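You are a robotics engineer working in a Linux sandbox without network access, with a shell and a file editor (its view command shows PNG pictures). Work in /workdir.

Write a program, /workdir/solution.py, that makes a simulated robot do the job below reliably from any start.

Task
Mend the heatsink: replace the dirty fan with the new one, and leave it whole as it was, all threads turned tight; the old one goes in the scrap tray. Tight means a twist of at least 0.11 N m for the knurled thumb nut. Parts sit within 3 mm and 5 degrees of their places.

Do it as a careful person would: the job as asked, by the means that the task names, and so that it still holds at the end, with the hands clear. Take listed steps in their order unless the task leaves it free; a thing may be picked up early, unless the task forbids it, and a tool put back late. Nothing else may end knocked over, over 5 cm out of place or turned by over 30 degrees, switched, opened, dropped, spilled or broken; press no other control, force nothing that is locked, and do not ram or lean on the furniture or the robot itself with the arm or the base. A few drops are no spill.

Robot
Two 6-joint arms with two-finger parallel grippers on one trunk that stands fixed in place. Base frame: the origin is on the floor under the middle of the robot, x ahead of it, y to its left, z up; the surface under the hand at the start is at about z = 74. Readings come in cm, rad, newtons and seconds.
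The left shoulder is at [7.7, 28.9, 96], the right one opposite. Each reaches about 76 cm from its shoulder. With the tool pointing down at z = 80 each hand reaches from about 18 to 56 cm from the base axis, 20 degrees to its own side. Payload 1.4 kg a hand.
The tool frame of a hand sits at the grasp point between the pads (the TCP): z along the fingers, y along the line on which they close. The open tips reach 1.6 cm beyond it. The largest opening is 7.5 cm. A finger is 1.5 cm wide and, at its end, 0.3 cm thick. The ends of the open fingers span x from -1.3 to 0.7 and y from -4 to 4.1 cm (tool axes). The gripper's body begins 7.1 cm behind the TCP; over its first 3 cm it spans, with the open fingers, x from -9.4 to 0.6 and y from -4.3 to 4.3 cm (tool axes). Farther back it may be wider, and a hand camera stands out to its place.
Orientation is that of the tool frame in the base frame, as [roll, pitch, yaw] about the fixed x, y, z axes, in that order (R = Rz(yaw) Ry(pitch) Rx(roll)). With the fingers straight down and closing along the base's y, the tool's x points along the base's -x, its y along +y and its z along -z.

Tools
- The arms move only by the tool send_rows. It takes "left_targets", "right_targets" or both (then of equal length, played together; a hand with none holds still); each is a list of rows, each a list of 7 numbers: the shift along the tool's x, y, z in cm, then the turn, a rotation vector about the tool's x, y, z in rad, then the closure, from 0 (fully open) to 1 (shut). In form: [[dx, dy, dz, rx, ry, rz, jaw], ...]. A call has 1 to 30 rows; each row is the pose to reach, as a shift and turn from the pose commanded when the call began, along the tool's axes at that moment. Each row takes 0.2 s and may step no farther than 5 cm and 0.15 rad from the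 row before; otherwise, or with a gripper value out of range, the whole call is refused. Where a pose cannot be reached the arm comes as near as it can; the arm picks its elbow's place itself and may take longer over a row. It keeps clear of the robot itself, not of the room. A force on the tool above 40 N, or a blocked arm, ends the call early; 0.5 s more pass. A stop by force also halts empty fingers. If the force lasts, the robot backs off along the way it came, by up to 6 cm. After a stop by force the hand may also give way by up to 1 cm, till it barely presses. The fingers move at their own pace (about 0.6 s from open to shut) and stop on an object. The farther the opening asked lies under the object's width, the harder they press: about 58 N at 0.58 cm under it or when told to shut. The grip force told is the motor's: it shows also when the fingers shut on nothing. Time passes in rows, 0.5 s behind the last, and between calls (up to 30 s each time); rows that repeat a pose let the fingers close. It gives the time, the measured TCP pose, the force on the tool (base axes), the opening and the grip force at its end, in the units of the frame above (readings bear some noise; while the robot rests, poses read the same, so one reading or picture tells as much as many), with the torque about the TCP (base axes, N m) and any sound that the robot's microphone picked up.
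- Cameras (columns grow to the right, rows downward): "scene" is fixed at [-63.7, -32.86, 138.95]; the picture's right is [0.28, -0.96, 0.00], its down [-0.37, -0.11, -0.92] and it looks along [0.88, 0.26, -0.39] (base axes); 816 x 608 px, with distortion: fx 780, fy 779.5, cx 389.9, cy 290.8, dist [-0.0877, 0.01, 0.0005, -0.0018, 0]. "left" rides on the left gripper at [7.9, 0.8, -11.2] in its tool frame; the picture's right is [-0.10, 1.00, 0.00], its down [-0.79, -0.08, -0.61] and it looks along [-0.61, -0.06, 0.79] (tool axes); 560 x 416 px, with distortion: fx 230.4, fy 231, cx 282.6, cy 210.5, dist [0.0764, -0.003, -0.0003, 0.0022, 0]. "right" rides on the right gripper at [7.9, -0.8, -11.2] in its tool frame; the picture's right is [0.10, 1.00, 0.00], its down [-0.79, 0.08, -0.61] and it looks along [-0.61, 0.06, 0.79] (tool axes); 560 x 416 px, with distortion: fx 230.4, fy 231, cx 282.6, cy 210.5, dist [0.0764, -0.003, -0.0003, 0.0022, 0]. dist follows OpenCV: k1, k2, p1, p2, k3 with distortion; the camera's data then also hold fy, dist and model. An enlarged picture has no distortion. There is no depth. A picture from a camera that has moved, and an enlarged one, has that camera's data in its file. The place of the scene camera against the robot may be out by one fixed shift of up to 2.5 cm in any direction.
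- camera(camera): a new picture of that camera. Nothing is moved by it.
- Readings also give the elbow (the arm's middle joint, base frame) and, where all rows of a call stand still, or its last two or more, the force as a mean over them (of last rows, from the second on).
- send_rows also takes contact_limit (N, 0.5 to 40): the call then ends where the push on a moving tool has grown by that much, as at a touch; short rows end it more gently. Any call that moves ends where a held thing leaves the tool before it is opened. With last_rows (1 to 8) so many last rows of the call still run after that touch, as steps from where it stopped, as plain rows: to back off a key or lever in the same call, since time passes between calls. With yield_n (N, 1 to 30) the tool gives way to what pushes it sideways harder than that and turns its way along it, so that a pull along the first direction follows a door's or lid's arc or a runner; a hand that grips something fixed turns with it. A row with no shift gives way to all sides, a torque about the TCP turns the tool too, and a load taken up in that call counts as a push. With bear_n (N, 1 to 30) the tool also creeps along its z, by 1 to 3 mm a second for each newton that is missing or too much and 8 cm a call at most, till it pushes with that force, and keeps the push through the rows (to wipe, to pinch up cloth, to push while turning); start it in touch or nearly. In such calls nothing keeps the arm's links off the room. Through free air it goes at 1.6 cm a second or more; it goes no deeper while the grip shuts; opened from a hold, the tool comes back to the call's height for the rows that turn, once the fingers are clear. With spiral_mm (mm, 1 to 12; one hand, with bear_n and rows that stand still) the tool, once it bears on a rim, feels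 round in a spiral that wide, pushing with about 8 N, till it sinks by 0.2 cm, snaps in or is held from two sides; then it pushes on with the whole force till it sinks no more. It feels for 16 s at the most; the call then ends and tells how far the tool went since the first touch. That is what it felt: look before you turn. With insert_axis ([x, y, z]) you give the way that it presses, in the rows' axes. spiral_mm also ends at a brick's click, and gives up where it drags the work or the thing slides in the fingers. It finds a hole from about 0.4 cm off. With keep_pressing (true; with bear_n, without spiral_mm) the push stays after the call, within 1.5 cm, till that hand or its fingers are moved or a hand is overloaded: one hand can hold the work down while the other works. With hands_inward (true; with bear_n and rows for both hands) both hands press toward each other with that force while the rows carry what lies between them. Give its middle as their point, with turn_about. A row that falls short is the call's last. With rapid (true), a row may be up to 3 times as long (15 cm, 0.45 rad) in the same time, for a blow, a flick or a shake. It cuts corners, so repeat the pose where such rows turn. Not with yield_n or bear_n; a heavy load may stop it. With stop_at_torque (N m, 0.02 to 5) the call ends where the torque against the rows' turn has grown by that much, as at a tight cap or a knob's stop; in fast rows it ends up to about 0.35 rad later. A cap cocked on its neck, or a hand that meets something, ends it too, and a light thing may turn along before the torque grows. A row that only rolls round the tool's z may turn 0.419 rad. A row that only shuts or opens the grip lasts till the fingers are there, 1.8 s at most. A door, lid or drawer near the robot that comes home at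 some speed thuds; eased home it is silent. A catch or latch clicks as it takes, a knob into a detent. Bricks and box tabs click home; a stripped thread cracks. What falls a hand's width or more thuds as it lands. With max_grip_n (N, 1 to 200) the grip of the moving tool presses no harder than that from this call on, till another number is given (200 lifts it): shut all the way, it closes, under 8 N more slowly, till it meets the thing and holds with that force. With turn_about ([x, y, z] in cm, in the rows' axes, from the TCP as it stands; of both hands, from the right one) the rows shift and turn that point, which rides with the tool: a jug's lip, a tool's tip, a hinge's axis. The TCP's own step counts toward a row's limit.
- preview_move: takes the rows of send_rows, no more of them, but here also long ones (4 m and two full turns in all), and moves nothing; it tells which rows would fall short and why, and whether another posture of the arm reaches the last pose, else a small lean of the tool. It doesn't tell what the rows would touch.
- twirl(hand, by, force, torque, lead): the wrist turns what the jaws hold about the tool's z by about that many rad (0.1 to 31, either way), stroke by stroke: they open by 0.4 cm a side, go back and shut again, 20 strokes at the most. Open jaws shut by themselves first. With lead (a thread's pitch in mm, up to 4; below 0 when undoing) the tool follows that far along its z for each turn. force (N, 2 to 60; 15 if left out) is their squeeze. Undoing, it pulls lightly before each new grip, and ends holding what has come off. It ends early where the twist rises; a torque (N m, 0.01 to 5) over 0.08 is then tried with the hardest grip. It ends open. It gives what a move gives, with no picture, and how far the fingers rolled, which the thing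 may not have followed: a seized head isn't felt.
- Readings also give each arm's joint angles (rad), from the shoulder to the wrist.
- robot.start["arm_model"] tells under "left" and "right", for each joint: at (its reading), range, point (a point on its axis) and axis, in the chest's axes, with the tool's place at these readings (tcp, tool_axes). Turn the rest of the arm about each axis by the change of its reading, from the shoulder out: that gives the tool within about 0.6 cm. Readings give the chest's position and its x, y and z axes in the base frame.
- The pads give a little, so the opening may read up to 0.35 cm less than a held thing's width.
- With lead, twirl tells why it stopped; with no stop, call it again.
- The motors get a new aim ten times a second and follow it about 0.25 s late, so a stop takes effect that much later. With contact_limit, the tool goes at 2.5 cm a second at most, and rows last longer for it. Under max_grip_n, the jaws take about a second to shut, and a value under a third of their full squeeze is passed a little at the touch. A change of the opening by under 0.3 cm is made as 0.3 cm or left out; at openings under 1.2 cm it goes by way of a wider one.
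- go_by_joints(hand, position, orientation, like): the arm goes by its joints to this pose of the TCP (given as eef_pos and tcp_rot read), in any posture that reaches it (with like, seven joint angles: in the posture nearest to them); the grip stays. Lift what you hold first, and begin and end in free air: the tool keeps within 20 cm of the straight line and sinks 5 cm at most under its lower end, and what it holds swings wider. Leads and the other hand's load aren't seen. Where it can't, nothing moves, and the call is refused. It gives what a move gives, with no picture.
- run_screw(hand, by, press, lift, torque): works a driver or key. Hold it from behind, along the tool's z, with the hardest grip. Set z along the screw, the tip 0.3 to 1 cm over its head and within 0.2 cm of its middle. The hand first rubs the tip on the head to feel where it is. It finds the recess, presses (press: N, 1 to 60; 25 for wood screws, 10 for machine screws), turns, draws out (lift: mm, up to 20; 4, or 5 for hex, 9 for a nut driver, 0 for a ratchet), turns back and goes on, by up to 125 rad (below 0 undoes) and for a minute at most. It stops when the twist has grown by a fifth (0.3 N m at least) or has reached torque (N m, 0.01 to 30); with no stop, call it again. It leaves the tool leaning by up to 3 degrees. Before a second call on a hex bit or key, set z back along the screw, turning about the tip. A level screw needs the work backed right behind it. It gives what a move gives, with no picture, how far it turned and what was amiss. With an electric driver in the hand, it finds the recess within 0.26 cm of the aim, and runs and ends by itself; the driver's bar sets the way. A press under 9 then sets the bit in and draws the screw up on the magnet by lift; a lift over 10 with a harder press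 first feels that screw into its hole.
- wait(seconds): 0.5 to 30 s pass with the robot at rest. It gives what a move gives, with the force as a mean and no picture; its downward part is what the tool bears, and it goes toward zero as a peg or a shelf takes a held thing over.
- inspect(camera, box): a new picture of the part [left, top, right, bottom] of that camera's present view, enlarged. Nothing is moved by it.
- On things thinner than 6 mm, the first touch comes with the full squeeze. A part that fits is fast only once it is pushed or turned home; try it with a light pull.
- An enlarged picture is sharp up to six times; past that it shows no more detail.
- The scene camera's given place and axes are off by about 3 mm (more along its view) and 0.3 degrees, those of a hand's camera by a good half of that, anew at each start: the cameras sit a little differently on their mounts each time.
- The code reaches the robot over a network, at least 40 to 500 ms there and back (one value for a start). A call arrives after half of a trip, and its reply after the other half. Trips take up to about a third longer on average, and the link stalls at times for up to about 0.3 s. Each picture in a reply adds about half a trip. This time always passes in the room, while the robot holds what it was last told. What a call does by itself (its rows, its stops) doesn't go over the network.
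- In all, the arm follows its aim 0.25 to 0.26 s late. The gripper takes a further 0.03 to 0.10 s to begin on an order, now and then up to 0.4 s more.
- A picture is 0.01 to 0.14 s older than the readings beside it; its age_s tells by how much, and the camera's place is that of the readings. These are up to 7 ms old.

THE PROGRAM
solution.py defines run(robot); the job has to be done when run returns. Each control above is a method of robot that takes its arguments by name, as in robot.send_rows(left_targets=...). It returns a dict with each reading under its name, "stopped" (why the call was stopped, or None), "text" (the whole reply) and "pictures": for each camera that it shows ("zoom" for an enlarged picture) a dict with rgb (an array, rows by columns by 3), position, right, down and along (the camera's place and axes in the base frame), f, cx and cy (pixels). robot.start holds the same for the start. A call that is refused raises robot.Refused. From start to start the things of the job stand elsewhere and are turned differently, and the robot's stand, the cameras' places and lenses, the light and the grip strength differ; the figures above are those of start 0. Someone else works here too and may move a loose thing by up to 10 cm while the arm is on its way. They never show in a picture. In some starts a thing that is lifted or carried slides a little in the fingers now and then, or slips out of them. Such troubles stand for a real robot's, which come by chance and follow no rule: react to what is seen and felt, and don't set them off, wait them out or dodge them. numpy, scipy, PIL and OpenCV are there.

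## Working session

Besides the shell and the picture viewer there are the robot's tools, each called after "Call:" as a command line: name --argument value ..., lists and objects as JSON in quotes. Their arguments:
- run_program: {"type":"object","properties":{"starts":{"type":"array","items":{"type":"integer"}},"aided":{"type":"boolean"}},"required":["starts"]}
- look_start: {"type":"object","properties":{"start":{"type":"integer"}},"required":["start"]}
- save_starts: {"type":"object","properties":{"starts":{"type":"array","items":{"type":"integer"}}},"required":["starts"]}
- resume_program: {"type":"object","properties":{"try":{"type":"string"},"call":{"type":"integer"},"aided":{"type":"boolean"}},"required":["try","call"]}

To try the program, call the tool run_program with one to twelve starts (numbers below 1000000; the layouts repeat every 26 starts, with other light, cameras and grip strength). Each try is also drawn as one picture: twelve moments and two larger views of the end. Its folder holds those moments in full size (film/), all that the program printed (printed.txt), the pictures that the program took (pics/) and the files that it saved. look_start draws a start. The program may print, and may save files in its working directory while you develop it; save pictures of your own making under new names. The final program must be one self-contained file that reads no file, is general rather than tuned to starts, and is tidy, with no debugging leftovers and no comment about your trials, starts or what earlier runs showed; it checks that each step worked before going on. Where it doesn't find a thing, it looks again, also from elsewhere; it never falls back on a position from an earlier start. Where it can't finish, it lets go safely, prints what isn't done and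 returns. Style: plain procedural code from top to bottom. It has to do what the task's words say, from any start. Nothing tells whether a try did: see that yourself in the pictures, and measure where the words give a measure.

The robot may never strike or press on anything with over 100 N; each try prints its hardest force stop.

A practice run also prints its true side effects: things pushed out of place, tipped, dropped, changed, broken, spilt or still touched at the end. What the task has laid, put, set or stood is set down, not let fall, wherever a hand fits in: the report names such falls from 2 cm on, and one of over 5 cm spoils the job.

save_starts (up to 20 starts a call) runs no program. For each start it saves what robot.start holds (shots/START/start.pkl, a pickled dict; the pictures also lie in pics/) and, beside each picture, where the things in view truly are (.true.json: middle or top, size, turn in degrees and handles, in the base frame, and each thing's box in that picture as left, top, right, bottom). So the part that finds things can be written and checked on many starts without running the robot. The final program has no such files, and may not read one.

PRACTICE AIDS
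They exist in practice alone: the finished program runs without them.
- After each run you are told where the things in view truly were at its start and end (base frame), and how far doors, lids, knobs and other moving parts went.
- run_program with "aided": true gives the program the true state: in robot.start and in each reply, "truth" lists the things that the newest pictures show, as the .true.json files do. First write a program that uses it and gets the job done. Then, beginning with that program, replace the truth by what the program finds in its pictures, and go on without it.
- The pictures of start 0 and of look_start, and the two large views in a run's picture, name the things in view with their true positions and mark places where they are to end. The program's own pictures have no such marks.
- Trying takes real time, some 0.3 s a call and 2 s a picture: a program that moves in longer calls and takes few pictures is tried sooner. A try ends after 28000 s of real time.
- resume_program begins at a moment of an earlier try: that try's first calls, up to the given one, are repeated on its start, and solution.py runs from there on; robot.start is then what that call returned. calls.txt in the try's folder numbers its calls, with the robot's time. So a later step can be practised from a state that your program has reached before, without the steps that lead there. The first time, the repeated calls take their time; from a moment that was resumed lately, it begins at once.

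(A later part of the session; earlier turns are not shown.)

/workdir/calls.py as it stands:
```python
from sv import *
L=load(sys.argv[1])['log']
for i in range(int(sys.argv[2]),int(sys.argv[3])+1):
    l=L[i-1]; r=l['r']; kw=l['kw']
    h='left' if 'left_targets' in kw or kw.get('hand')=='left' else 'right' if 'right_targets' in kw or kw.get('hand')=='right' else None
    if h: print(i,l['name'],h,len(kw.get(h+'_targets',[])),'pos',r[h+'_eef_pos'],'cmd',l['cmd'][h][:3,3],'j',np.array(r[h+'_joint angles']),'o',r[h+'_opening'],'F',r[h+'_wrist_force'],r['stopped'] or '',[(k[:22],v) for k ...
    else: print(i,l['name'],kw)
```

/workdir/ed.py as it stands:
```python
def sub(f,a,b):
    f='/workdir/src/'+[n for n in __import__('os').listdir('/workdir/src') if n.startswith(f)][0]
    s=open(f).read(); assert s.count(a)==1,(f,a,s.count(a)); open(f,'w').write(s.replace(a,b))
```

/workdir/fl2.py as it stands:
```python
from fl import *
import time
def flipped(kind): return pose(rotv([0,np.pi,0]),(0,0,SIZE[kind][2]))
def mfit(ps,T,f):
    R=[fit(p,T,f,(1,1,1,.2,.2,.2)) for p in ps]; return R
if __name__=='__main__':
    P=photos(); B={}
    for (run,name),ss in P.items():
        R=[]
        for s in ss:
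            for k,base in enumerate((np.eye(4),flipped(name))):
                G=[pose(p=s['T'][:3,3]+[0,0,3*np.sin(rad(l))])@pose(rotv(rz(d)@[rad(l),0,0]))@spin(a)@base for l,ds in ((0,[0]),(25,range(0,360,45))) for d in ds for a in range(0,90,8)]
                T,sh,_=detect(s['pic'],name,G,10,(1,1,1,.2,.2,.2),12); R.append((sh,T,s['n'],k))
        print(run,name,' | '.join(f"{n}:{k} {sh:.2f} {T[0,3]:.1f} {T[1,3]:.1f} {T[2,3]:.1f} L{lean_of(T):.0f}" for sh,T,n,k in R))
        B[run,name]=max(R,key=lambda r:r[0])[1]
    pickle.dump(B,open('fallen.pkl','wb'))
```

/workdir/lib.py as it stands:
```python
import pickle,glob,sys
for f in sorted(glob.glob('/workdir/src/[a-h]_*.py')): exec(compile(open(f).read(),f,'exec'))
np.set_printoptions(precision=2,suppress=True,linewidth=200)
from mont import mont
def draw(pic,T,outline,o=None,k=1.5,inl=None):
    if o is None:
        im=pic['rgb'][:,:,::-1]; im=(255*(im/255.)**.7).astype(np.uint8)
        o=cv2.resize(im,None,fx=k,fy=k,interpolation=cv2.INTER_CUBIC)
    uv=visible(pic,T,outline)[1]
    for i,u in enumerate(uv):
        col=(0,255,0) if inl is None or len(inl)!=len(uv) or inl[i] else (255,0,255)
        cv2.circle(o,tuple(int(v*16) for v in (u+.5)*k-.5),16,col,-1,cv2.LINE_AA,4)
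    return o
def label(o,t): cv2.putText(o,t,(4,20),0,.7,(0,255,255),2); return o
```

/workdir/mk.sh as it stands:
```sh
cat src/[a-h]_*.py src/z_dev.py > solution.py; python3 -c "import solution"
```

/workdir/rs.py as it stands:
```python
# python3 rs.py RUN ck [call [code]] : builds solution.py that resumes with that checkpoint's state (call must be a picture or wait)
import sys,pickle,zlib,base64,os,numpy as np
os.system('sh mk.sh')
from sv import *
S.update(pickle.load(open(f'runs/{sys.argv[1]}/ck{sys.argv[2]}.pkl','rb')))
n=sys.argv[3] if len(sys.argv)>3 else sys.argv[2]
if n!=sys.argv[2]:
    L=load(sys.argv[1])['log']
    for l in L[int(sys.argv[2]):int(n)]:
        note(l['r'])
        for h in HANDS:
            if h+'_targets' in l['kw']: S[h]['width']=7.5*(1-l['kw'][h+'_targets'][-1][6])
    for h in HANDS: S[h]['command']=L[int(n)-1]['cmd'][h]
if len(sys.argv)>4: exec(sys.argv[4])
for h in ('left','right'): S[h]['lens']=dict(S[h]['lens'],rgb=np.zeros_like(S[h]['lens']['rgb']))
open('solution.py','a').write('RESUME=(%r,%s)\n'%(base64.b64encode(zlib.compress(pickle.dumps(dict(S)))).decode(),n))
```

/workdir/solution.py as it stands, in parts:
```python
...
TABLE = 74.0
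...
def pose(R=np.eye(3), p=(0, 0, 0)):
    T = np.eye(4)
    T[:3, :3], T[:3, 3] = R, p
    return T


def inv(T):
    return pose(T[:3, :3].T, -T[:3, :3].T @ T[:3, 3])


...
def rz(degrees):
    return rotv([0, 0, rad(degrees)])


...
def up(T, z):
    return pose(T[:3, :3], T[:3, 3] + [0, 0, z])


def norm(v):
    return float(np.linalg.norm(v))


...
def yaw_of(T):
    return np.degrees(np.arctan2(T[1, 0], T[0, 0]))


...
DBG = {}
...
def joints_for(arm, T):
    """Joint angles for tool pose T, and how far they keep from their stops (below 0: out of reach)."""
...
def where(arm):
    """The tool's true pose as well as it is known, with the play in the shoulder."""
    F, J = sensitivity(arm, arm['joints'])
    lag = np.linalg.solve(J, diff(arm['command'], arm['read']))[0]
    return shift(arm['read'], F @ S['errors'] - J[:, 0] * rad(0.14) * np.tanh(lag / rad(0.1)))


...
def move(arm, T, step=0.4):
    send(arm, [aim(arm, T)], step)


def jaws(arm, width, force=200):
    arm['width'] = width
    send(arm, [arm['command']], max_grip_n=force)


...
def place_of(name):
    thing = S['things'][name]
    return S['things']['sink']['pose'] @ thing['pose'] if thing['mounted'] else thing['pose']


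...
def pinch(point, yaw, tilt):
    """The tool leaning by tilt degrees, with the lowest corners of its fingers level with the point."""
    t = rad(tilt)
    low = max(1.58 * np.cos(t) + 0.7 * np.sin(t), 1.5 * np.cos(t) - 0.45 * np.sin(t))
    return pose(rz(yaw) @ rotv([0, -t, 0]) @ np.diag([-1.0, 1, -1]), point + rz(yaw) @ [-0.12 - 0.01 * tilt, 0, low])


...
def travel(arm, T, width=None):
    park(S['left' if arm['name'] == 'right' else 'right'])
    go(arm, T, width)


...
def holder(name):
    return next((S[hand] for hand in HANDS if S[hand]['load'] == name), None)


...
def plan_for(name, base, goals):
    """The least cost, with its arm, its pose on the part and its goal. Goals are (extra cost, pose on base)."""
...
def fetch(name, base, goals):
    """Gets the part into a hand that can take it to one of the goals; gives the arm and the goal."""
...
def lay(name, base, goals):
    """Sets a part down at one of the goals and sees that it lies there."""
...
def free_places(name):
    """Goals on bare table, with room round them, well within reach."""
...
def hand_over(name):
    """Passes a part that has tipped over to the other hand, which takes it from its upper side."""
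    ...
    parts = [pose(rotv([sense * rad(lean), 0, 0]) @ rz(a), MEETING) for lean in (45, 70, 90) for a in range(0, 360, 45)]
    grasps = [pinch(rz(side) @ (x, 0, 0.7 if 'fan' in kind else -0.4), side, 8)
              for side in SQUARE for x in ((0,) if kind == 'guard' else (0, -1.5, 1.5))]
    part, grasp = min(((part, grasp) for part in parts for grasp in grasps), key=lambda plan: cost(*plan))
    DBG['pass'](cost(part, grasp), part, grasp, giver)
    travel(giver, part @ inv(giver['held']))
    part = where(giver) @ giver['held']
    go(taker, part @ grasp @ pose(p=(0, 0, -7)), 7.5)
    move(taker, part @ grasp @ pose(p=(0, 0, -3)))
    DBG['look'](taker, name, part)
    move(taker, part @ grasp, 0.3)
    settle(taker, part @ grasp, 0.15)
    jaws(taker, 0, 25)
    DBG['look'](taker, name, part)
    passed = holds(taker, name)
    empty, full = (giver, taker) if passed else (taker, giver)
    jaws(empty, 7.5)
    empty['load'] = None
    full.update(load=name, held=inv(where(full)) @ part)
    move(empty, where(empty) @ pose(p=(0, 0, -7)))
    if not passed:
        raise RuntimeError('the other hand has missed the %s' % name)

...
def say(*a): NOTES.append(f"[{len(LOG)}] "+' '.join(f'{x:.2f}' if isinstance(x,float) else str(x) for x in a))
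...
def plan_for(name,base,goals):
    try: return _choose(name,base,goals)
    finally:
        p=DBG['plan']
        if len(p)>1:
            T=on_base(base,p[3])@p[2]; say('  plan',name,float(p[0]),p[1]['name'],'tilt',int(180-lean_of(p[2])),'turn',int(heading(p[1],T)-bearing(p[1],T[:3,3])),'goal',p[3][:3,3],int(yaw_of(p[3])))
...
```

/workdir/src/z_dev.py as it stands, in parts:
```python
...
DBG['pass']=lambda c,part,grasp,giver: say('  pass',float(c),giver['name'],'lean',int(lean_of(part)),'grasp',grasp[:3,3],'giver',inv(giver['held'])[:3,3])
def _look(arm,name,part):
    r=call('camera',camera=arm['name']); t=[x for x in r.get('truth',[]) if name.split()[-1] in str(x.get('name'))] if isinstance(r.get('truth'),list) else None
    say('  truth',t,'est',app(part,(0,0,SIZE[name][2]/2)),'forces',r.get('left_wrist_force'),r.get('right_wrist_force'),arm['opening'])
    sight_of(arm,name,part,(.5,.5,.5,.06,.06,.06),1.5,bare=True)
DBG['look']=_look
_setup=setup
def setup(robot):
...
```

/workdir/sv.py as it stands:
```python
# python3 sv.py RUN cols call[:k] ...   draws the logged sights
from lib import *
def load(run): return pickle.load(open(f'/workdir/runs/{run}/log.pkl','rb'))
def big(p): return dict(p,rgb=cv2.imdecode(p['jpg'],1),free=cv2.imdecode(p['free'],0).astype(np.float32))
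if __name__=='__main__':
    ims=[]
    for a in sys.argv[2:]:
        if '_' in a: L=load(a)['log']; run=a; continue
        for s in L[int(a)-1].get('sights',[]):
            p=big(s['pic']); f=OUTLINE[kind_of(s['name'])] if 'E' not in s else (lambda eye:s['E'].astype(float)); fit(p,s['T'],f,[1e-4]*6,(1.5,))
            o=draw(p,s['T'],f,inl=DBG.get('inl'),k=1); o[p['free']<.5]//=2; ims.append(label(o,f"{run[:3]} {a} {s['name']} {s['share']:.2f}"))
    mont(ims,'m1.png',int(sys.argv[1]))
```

```bash
cd /workdir; cat > e1.py <<'E'
from ed import sub
sub('f',"MEETING = (36, 0, TABLE + 28)","MEETING = (33, 0, TABLE + 32)")
sub('f',"for lean in (45, 70, 90) for a in range(0, 360, 45)]","for lean in (45, 70, 90, 105) for a in range(45, 360, 90)]")
sub('f',"""    grasps = [pinch(rz(side) @ (x, 0, 0.7 if 'fan' in kind else -0.4), side, 8)
""","""    grasps = [pinch(rz(side) @ (x, 0, 0.7 if 'fan' in kind else -0.4), side, tilt) for tilt in (8, -10, 24)
""")
sub('f',"""        margin = min(joints_for(giver, A)[1], joints_for(taker, B)[1]) if max(abs(A[2, 1]), abs(B[2, 1])) < 0.8 else -1
        return 20 * max(0, 1.5 - gaps.min()) + 50 * max(0, 0.3 - margin) + norm(grasp[:2, 3]) + A[2, 2] + B[2, 2]
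""","""        margin = min(joints_for(giver, A)[1], joints_for(taker, B)[1])
        return 10 * max(0, 1.5 - gaps.min()) + 50 * max(0, 0.3 - margin) + 2 * norm(grasp[:2, 3]) + A[2, 2] + B[2, 2]
""")
sub('f',"""    if holder(name)['held'][2, 2] > -0.7:
        hand_over(name)
    lay(name, None, [(cost, T if 'fan' in name else up(T, 0.6)) for cost, T in free_places(name)])
""","""    if holder(name)['held'][2, 2] > -0.7 and plan_for(name, None, free_places(name))[0] >= 30:
        hand_over(name)
    lay(name, None, [(cost, T if 'fan' in name else up(T, 0.6)) for cost, T in free_places(name)])
""")
E
python3 e1.py; python3 t2.py | grep pass
cat > drop.txt <<'E'
def _drop(name,a,rng):
    arm,goal=fetch(name,'rest',[(0,pose(rz(a),(0,0,1.2))) for a in (0,90,180,270)])
    sink=place_of('sink'); part=where(arm)@arm['held']
    d=rz(a)@[rng.uniform(4.2,6.5),0,0]
    T=pose(rz(yaw_of(part)+rng.uniform(-25,25)),sink[:3,3]+d+[0,0,13.2])
    travel(arm,T@inv(arm['held']))
    jaws(arm,7.5); say('DROPPED',name); raise RuntimeError('test drop')
_put,_mnt,_done=put_away,mount,set()
def _maybe(name):
    if name in DROPS and name not in _done:
        _done.add(name); rng=np.random.default_rng([SEED,len(_done)]); _drop(name,rng.uniform(0,360),rng)
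def put_away(name,*a): _maybe(name); _put(name,*a)
def mount(name):
    if name=='filter' and not globals().get('ALL'): raise SystemError('stop')
    if name=='new fan': _maybe(name)
    _mnt(name)
E
python3 rs.py 048_start325 237; cat drop.txt >> solution.py; echo "SEED=1; DROPS=('guard','filter','dirty fan','new fan')" >> solution.py; python3 -c "import solution"
```

```text
   pass 106.4 lean 45 gap -2.8 margins -1.00 0.32 tilts 35 38 rolls -0.50 -0.50 [0.   0.02 1.16]
   pass 2.9 lean 105 gap 1.5 margins 0.38 0.38 tilts 51 98 rolls 0.68 0.68 [1.48 0.   1.16]
   pass 0.7 lean 70 gap 1.6 margins 0.45 0.61 tilts 92 88 rolls -0.66 -0.66 [0.   0.36 2.43]
   pass 6.4 lean 105 gap 0.9 margins 0.44 0.31 tilts 92 98 rolls -0.68 -0.68 [-0.02  0.    1.16]
   pass 4.8 lean 105 gap 1.7 margins 0.26 0.38 tilts 81 98 rolls 0.68 0.68 [0.   1.48 1.16]
   pass 18.4 lean 105 gap 0.9 margins 0.09 0.21 tilts 46 98 rolls 0.68 0.68 [-1.52  0.    2.26]
   pass 6.9 lean 105 gap 0.9 margins 0.28 0.31 tilts 103 98 rolls -0.68 -0.68 [-0.02  0.    1.16]
   pass 5.9 lean 105 gap 2.0 margins 0.19 0.31 tilts 103 98 rolls 0.68 0.68 [-0.   -0.02  1.16]
   pass 1.3 lean 105 gap 2.2 margins 0.55 0.28 tilts 92 98 rolls 0.68 0.68 [-0.   -0.02  2.26]
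   pass 5.4 lean 90 gap 1.0 margins 0.34 0.37 tilts 96 96 rolls -0.71 -0.71 [-0.2   0.    1.26]
   pass 0.2 lean 105 gap 2.1 margins 0.54 0.31 tilts 92 98 rolls -0.68 -0.68 [-0.   -0.02  1.16]
   pass 1.0 lean 70 gap 1.5 margins 0.56 0.61 tilts 82 88 rolls 0.66 0.66 [-0.   -0.36  2.43]
   pass 1.3 lean 105 gap 2.2 margins 0.55 0.28 tilts 92 98 rolls 0.68 0.68 [-0.   -0.02  2.26]
   pass 5.4 lean 90 gap 1.0 margins 0.34 0.37 tilts 96 96 rolls -0.71 -0.71 [-0.2   0.    1.26]
   pass 0.1 lean 90 gap 1.8 margins 0.29 0.59 tilts 84 83 rolls 0.71 0.71 [-0.   -0.02  2.26]
   pass 1.4 lean 70 gap 2.0 margins 0.79 0.58 tilts 72 54 rolls 0.66 0.66 [1.14 0.   2.43]
```

Call:
resume_program --try "048_start325" --call 237 --aided true

```text
start 325: the program ran to its end; ended at 1636 s after 570 calls; force stops 0; side effects: cool fan on the floor; picture: runs/054_start325/film.png
truly, at the start (base frame, cm): new fan middle [30.8, -13.4, 75.2], turned -34.0 degrees; dust filter middle [45.3, -8.5, 82.6], turned -135.0 degrees; wire guard middle [45.3, -8.5, 83.4], turned -135.0 degrees; knurled thumb nut middle [45.3, -4.9, 84.1], turned -135.0 degrees; knurled thumb nut middle [45.3, -12.0, 84.1], turned -135.0 degrees; dirty fan middle [45.3, -8.5, 81.0], turned -135.0 degrees; cool scrap top [56.9, 6.0, 74.4], turned -135.0 degrees; copper heatsink middle [45.3, -8.5, 78.9], turned -135.0 degrees; ribbed parts rest middle [40.7, -26.5, 74.6], turned -135.0 degrees; brown parts box lid flap middle [27.6, -31.1, 74.1], turned to 0.0 degrees (shut 90.0, open 0.0); brown parts box left lid wing middle [13.7, -29.9, 74.1], turned to 0.0 degrees (shut 90.0, open 0.0); brown parts box lid middle [21.0, -37.6, 74.1], turned to 0.0 degrees (shut 90.0, open 0.0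); brown parts box right lid wing middle [28.8, -44.9, 74.1], turned to 0.0 degrees (shut 90.0, open 0.0); scrap tray middle [56.9, 6.0, 75.7], turned -135.0 degrees; brown parts box back wall middle [14.2, -44.5, 74.1], turned to -0.0 degrees (shut 90.0, open 0.0); leaflet middle [65.7, -37.3, 87.3], turned -143.0 degrees
truly, at the end (base frame, cm): dust filter middle [43.4, -29.2, 75.5], turned -45.0 degrees; wire guard middle [37.6, -23.5, 75.4], turned -135.0 degrees; knurled thumb nut middle [36.5, 0.6, 74.9], turned -170.0 degrees; knurled thumb nut middle [49.9, -21.4, 75.0], turned 150.0 degrees; dirty fan middle [57.1, 6.0, 75.6], turned -135.0 degrees; cool scrap top [56.9, 6.0, 74.4], turned -135.0 degrees; brown parts box lid flap middle [27.6, -31.1, 74.1], turned to 0.0 degrees (shut 90.0, open 0.0); brown parts box lid middle [21.0, -37.6, 74.1], turned to 0.0 degrees (shut 90.0, open 0.0); brown parts box right lid wing middle [28.8, -44.9, 74.1], turned to 0.0 degrees (shut 90.0, open 0.0); brown parts box left lid wing middle [13.7, -29.9, 74.1], turned to 0.0 degrees (shut 90.0, open 0.0); ribbed parts rest middle [40.7, -26.5, 74.6], turned -135.0 degrees; brown parts box back wall middle [14.2, -44.5, 74.1], turned to -0.0 degrees (shut 90.0, open 0.0); brown parts box right back ear middle [22.4, -52.8, 74.1], turned to 0.0 degrees (shut 90.0, open 0.0); brown parts box middle [7.0, -51.7, 74.1], turned -45.0 degrees; brown parts box right side middle [15.2, -60.0, 74.1], turned to 0.0 degrees (shut 90.0, open 0.0); door middle [44.0, 72.3, 99.9], turned to 0.0 degrees (shut 0.0, open 100.0)
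truly, parts that move: brown parts box lid flap turns from 90 (shut) to 0 (open) degrees: 0 at the start, 0 to 0 on the way, 0 at the end; brown parts box left lid wing turns from 90 (shut) to 0 (open) degrees: 0 at the start, 0 to 0 on the way, 0 at the end; brown parts box lid turns from 90 (shut) to 0 (open) degrees: 0 at the start, 0 to 0 on the way, 0 at the end; brown parts box right lid wing turns from 90 (shut) to 0 (open) degrees: 0 at the start, 0 to 0 on the way, 0 at the end; brown parts box back wall turns from 90 (shut) to 0 (open) degrees: -0 at the start, -0 to -0 on the way, -0 at the end; door turns from 0 (shut) to 100 (open) degrees: 0 at the start, 0 to 0 on the way, 0 at the end; door lever turns from 0 (shut) to 40 (open) degrees: -0 at the start, -0 to -0 on the way, -0 at the end; brown parts box right back ear turns from 90 (shut) to 0 (open) degrees: 0 at the start, 0 to 0 on the way, 0 at the end
Trying again: test drop
Trying again: test drop
Trying again: test drop
Trying again: test drop
Trying again: the new fan is nowhere to be seen
Giving up: the new fan is nowhere to be seen. Not done: mount the new fan, mount the filter, mount the guard, tighten the first nut, tighten the second nut.
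```

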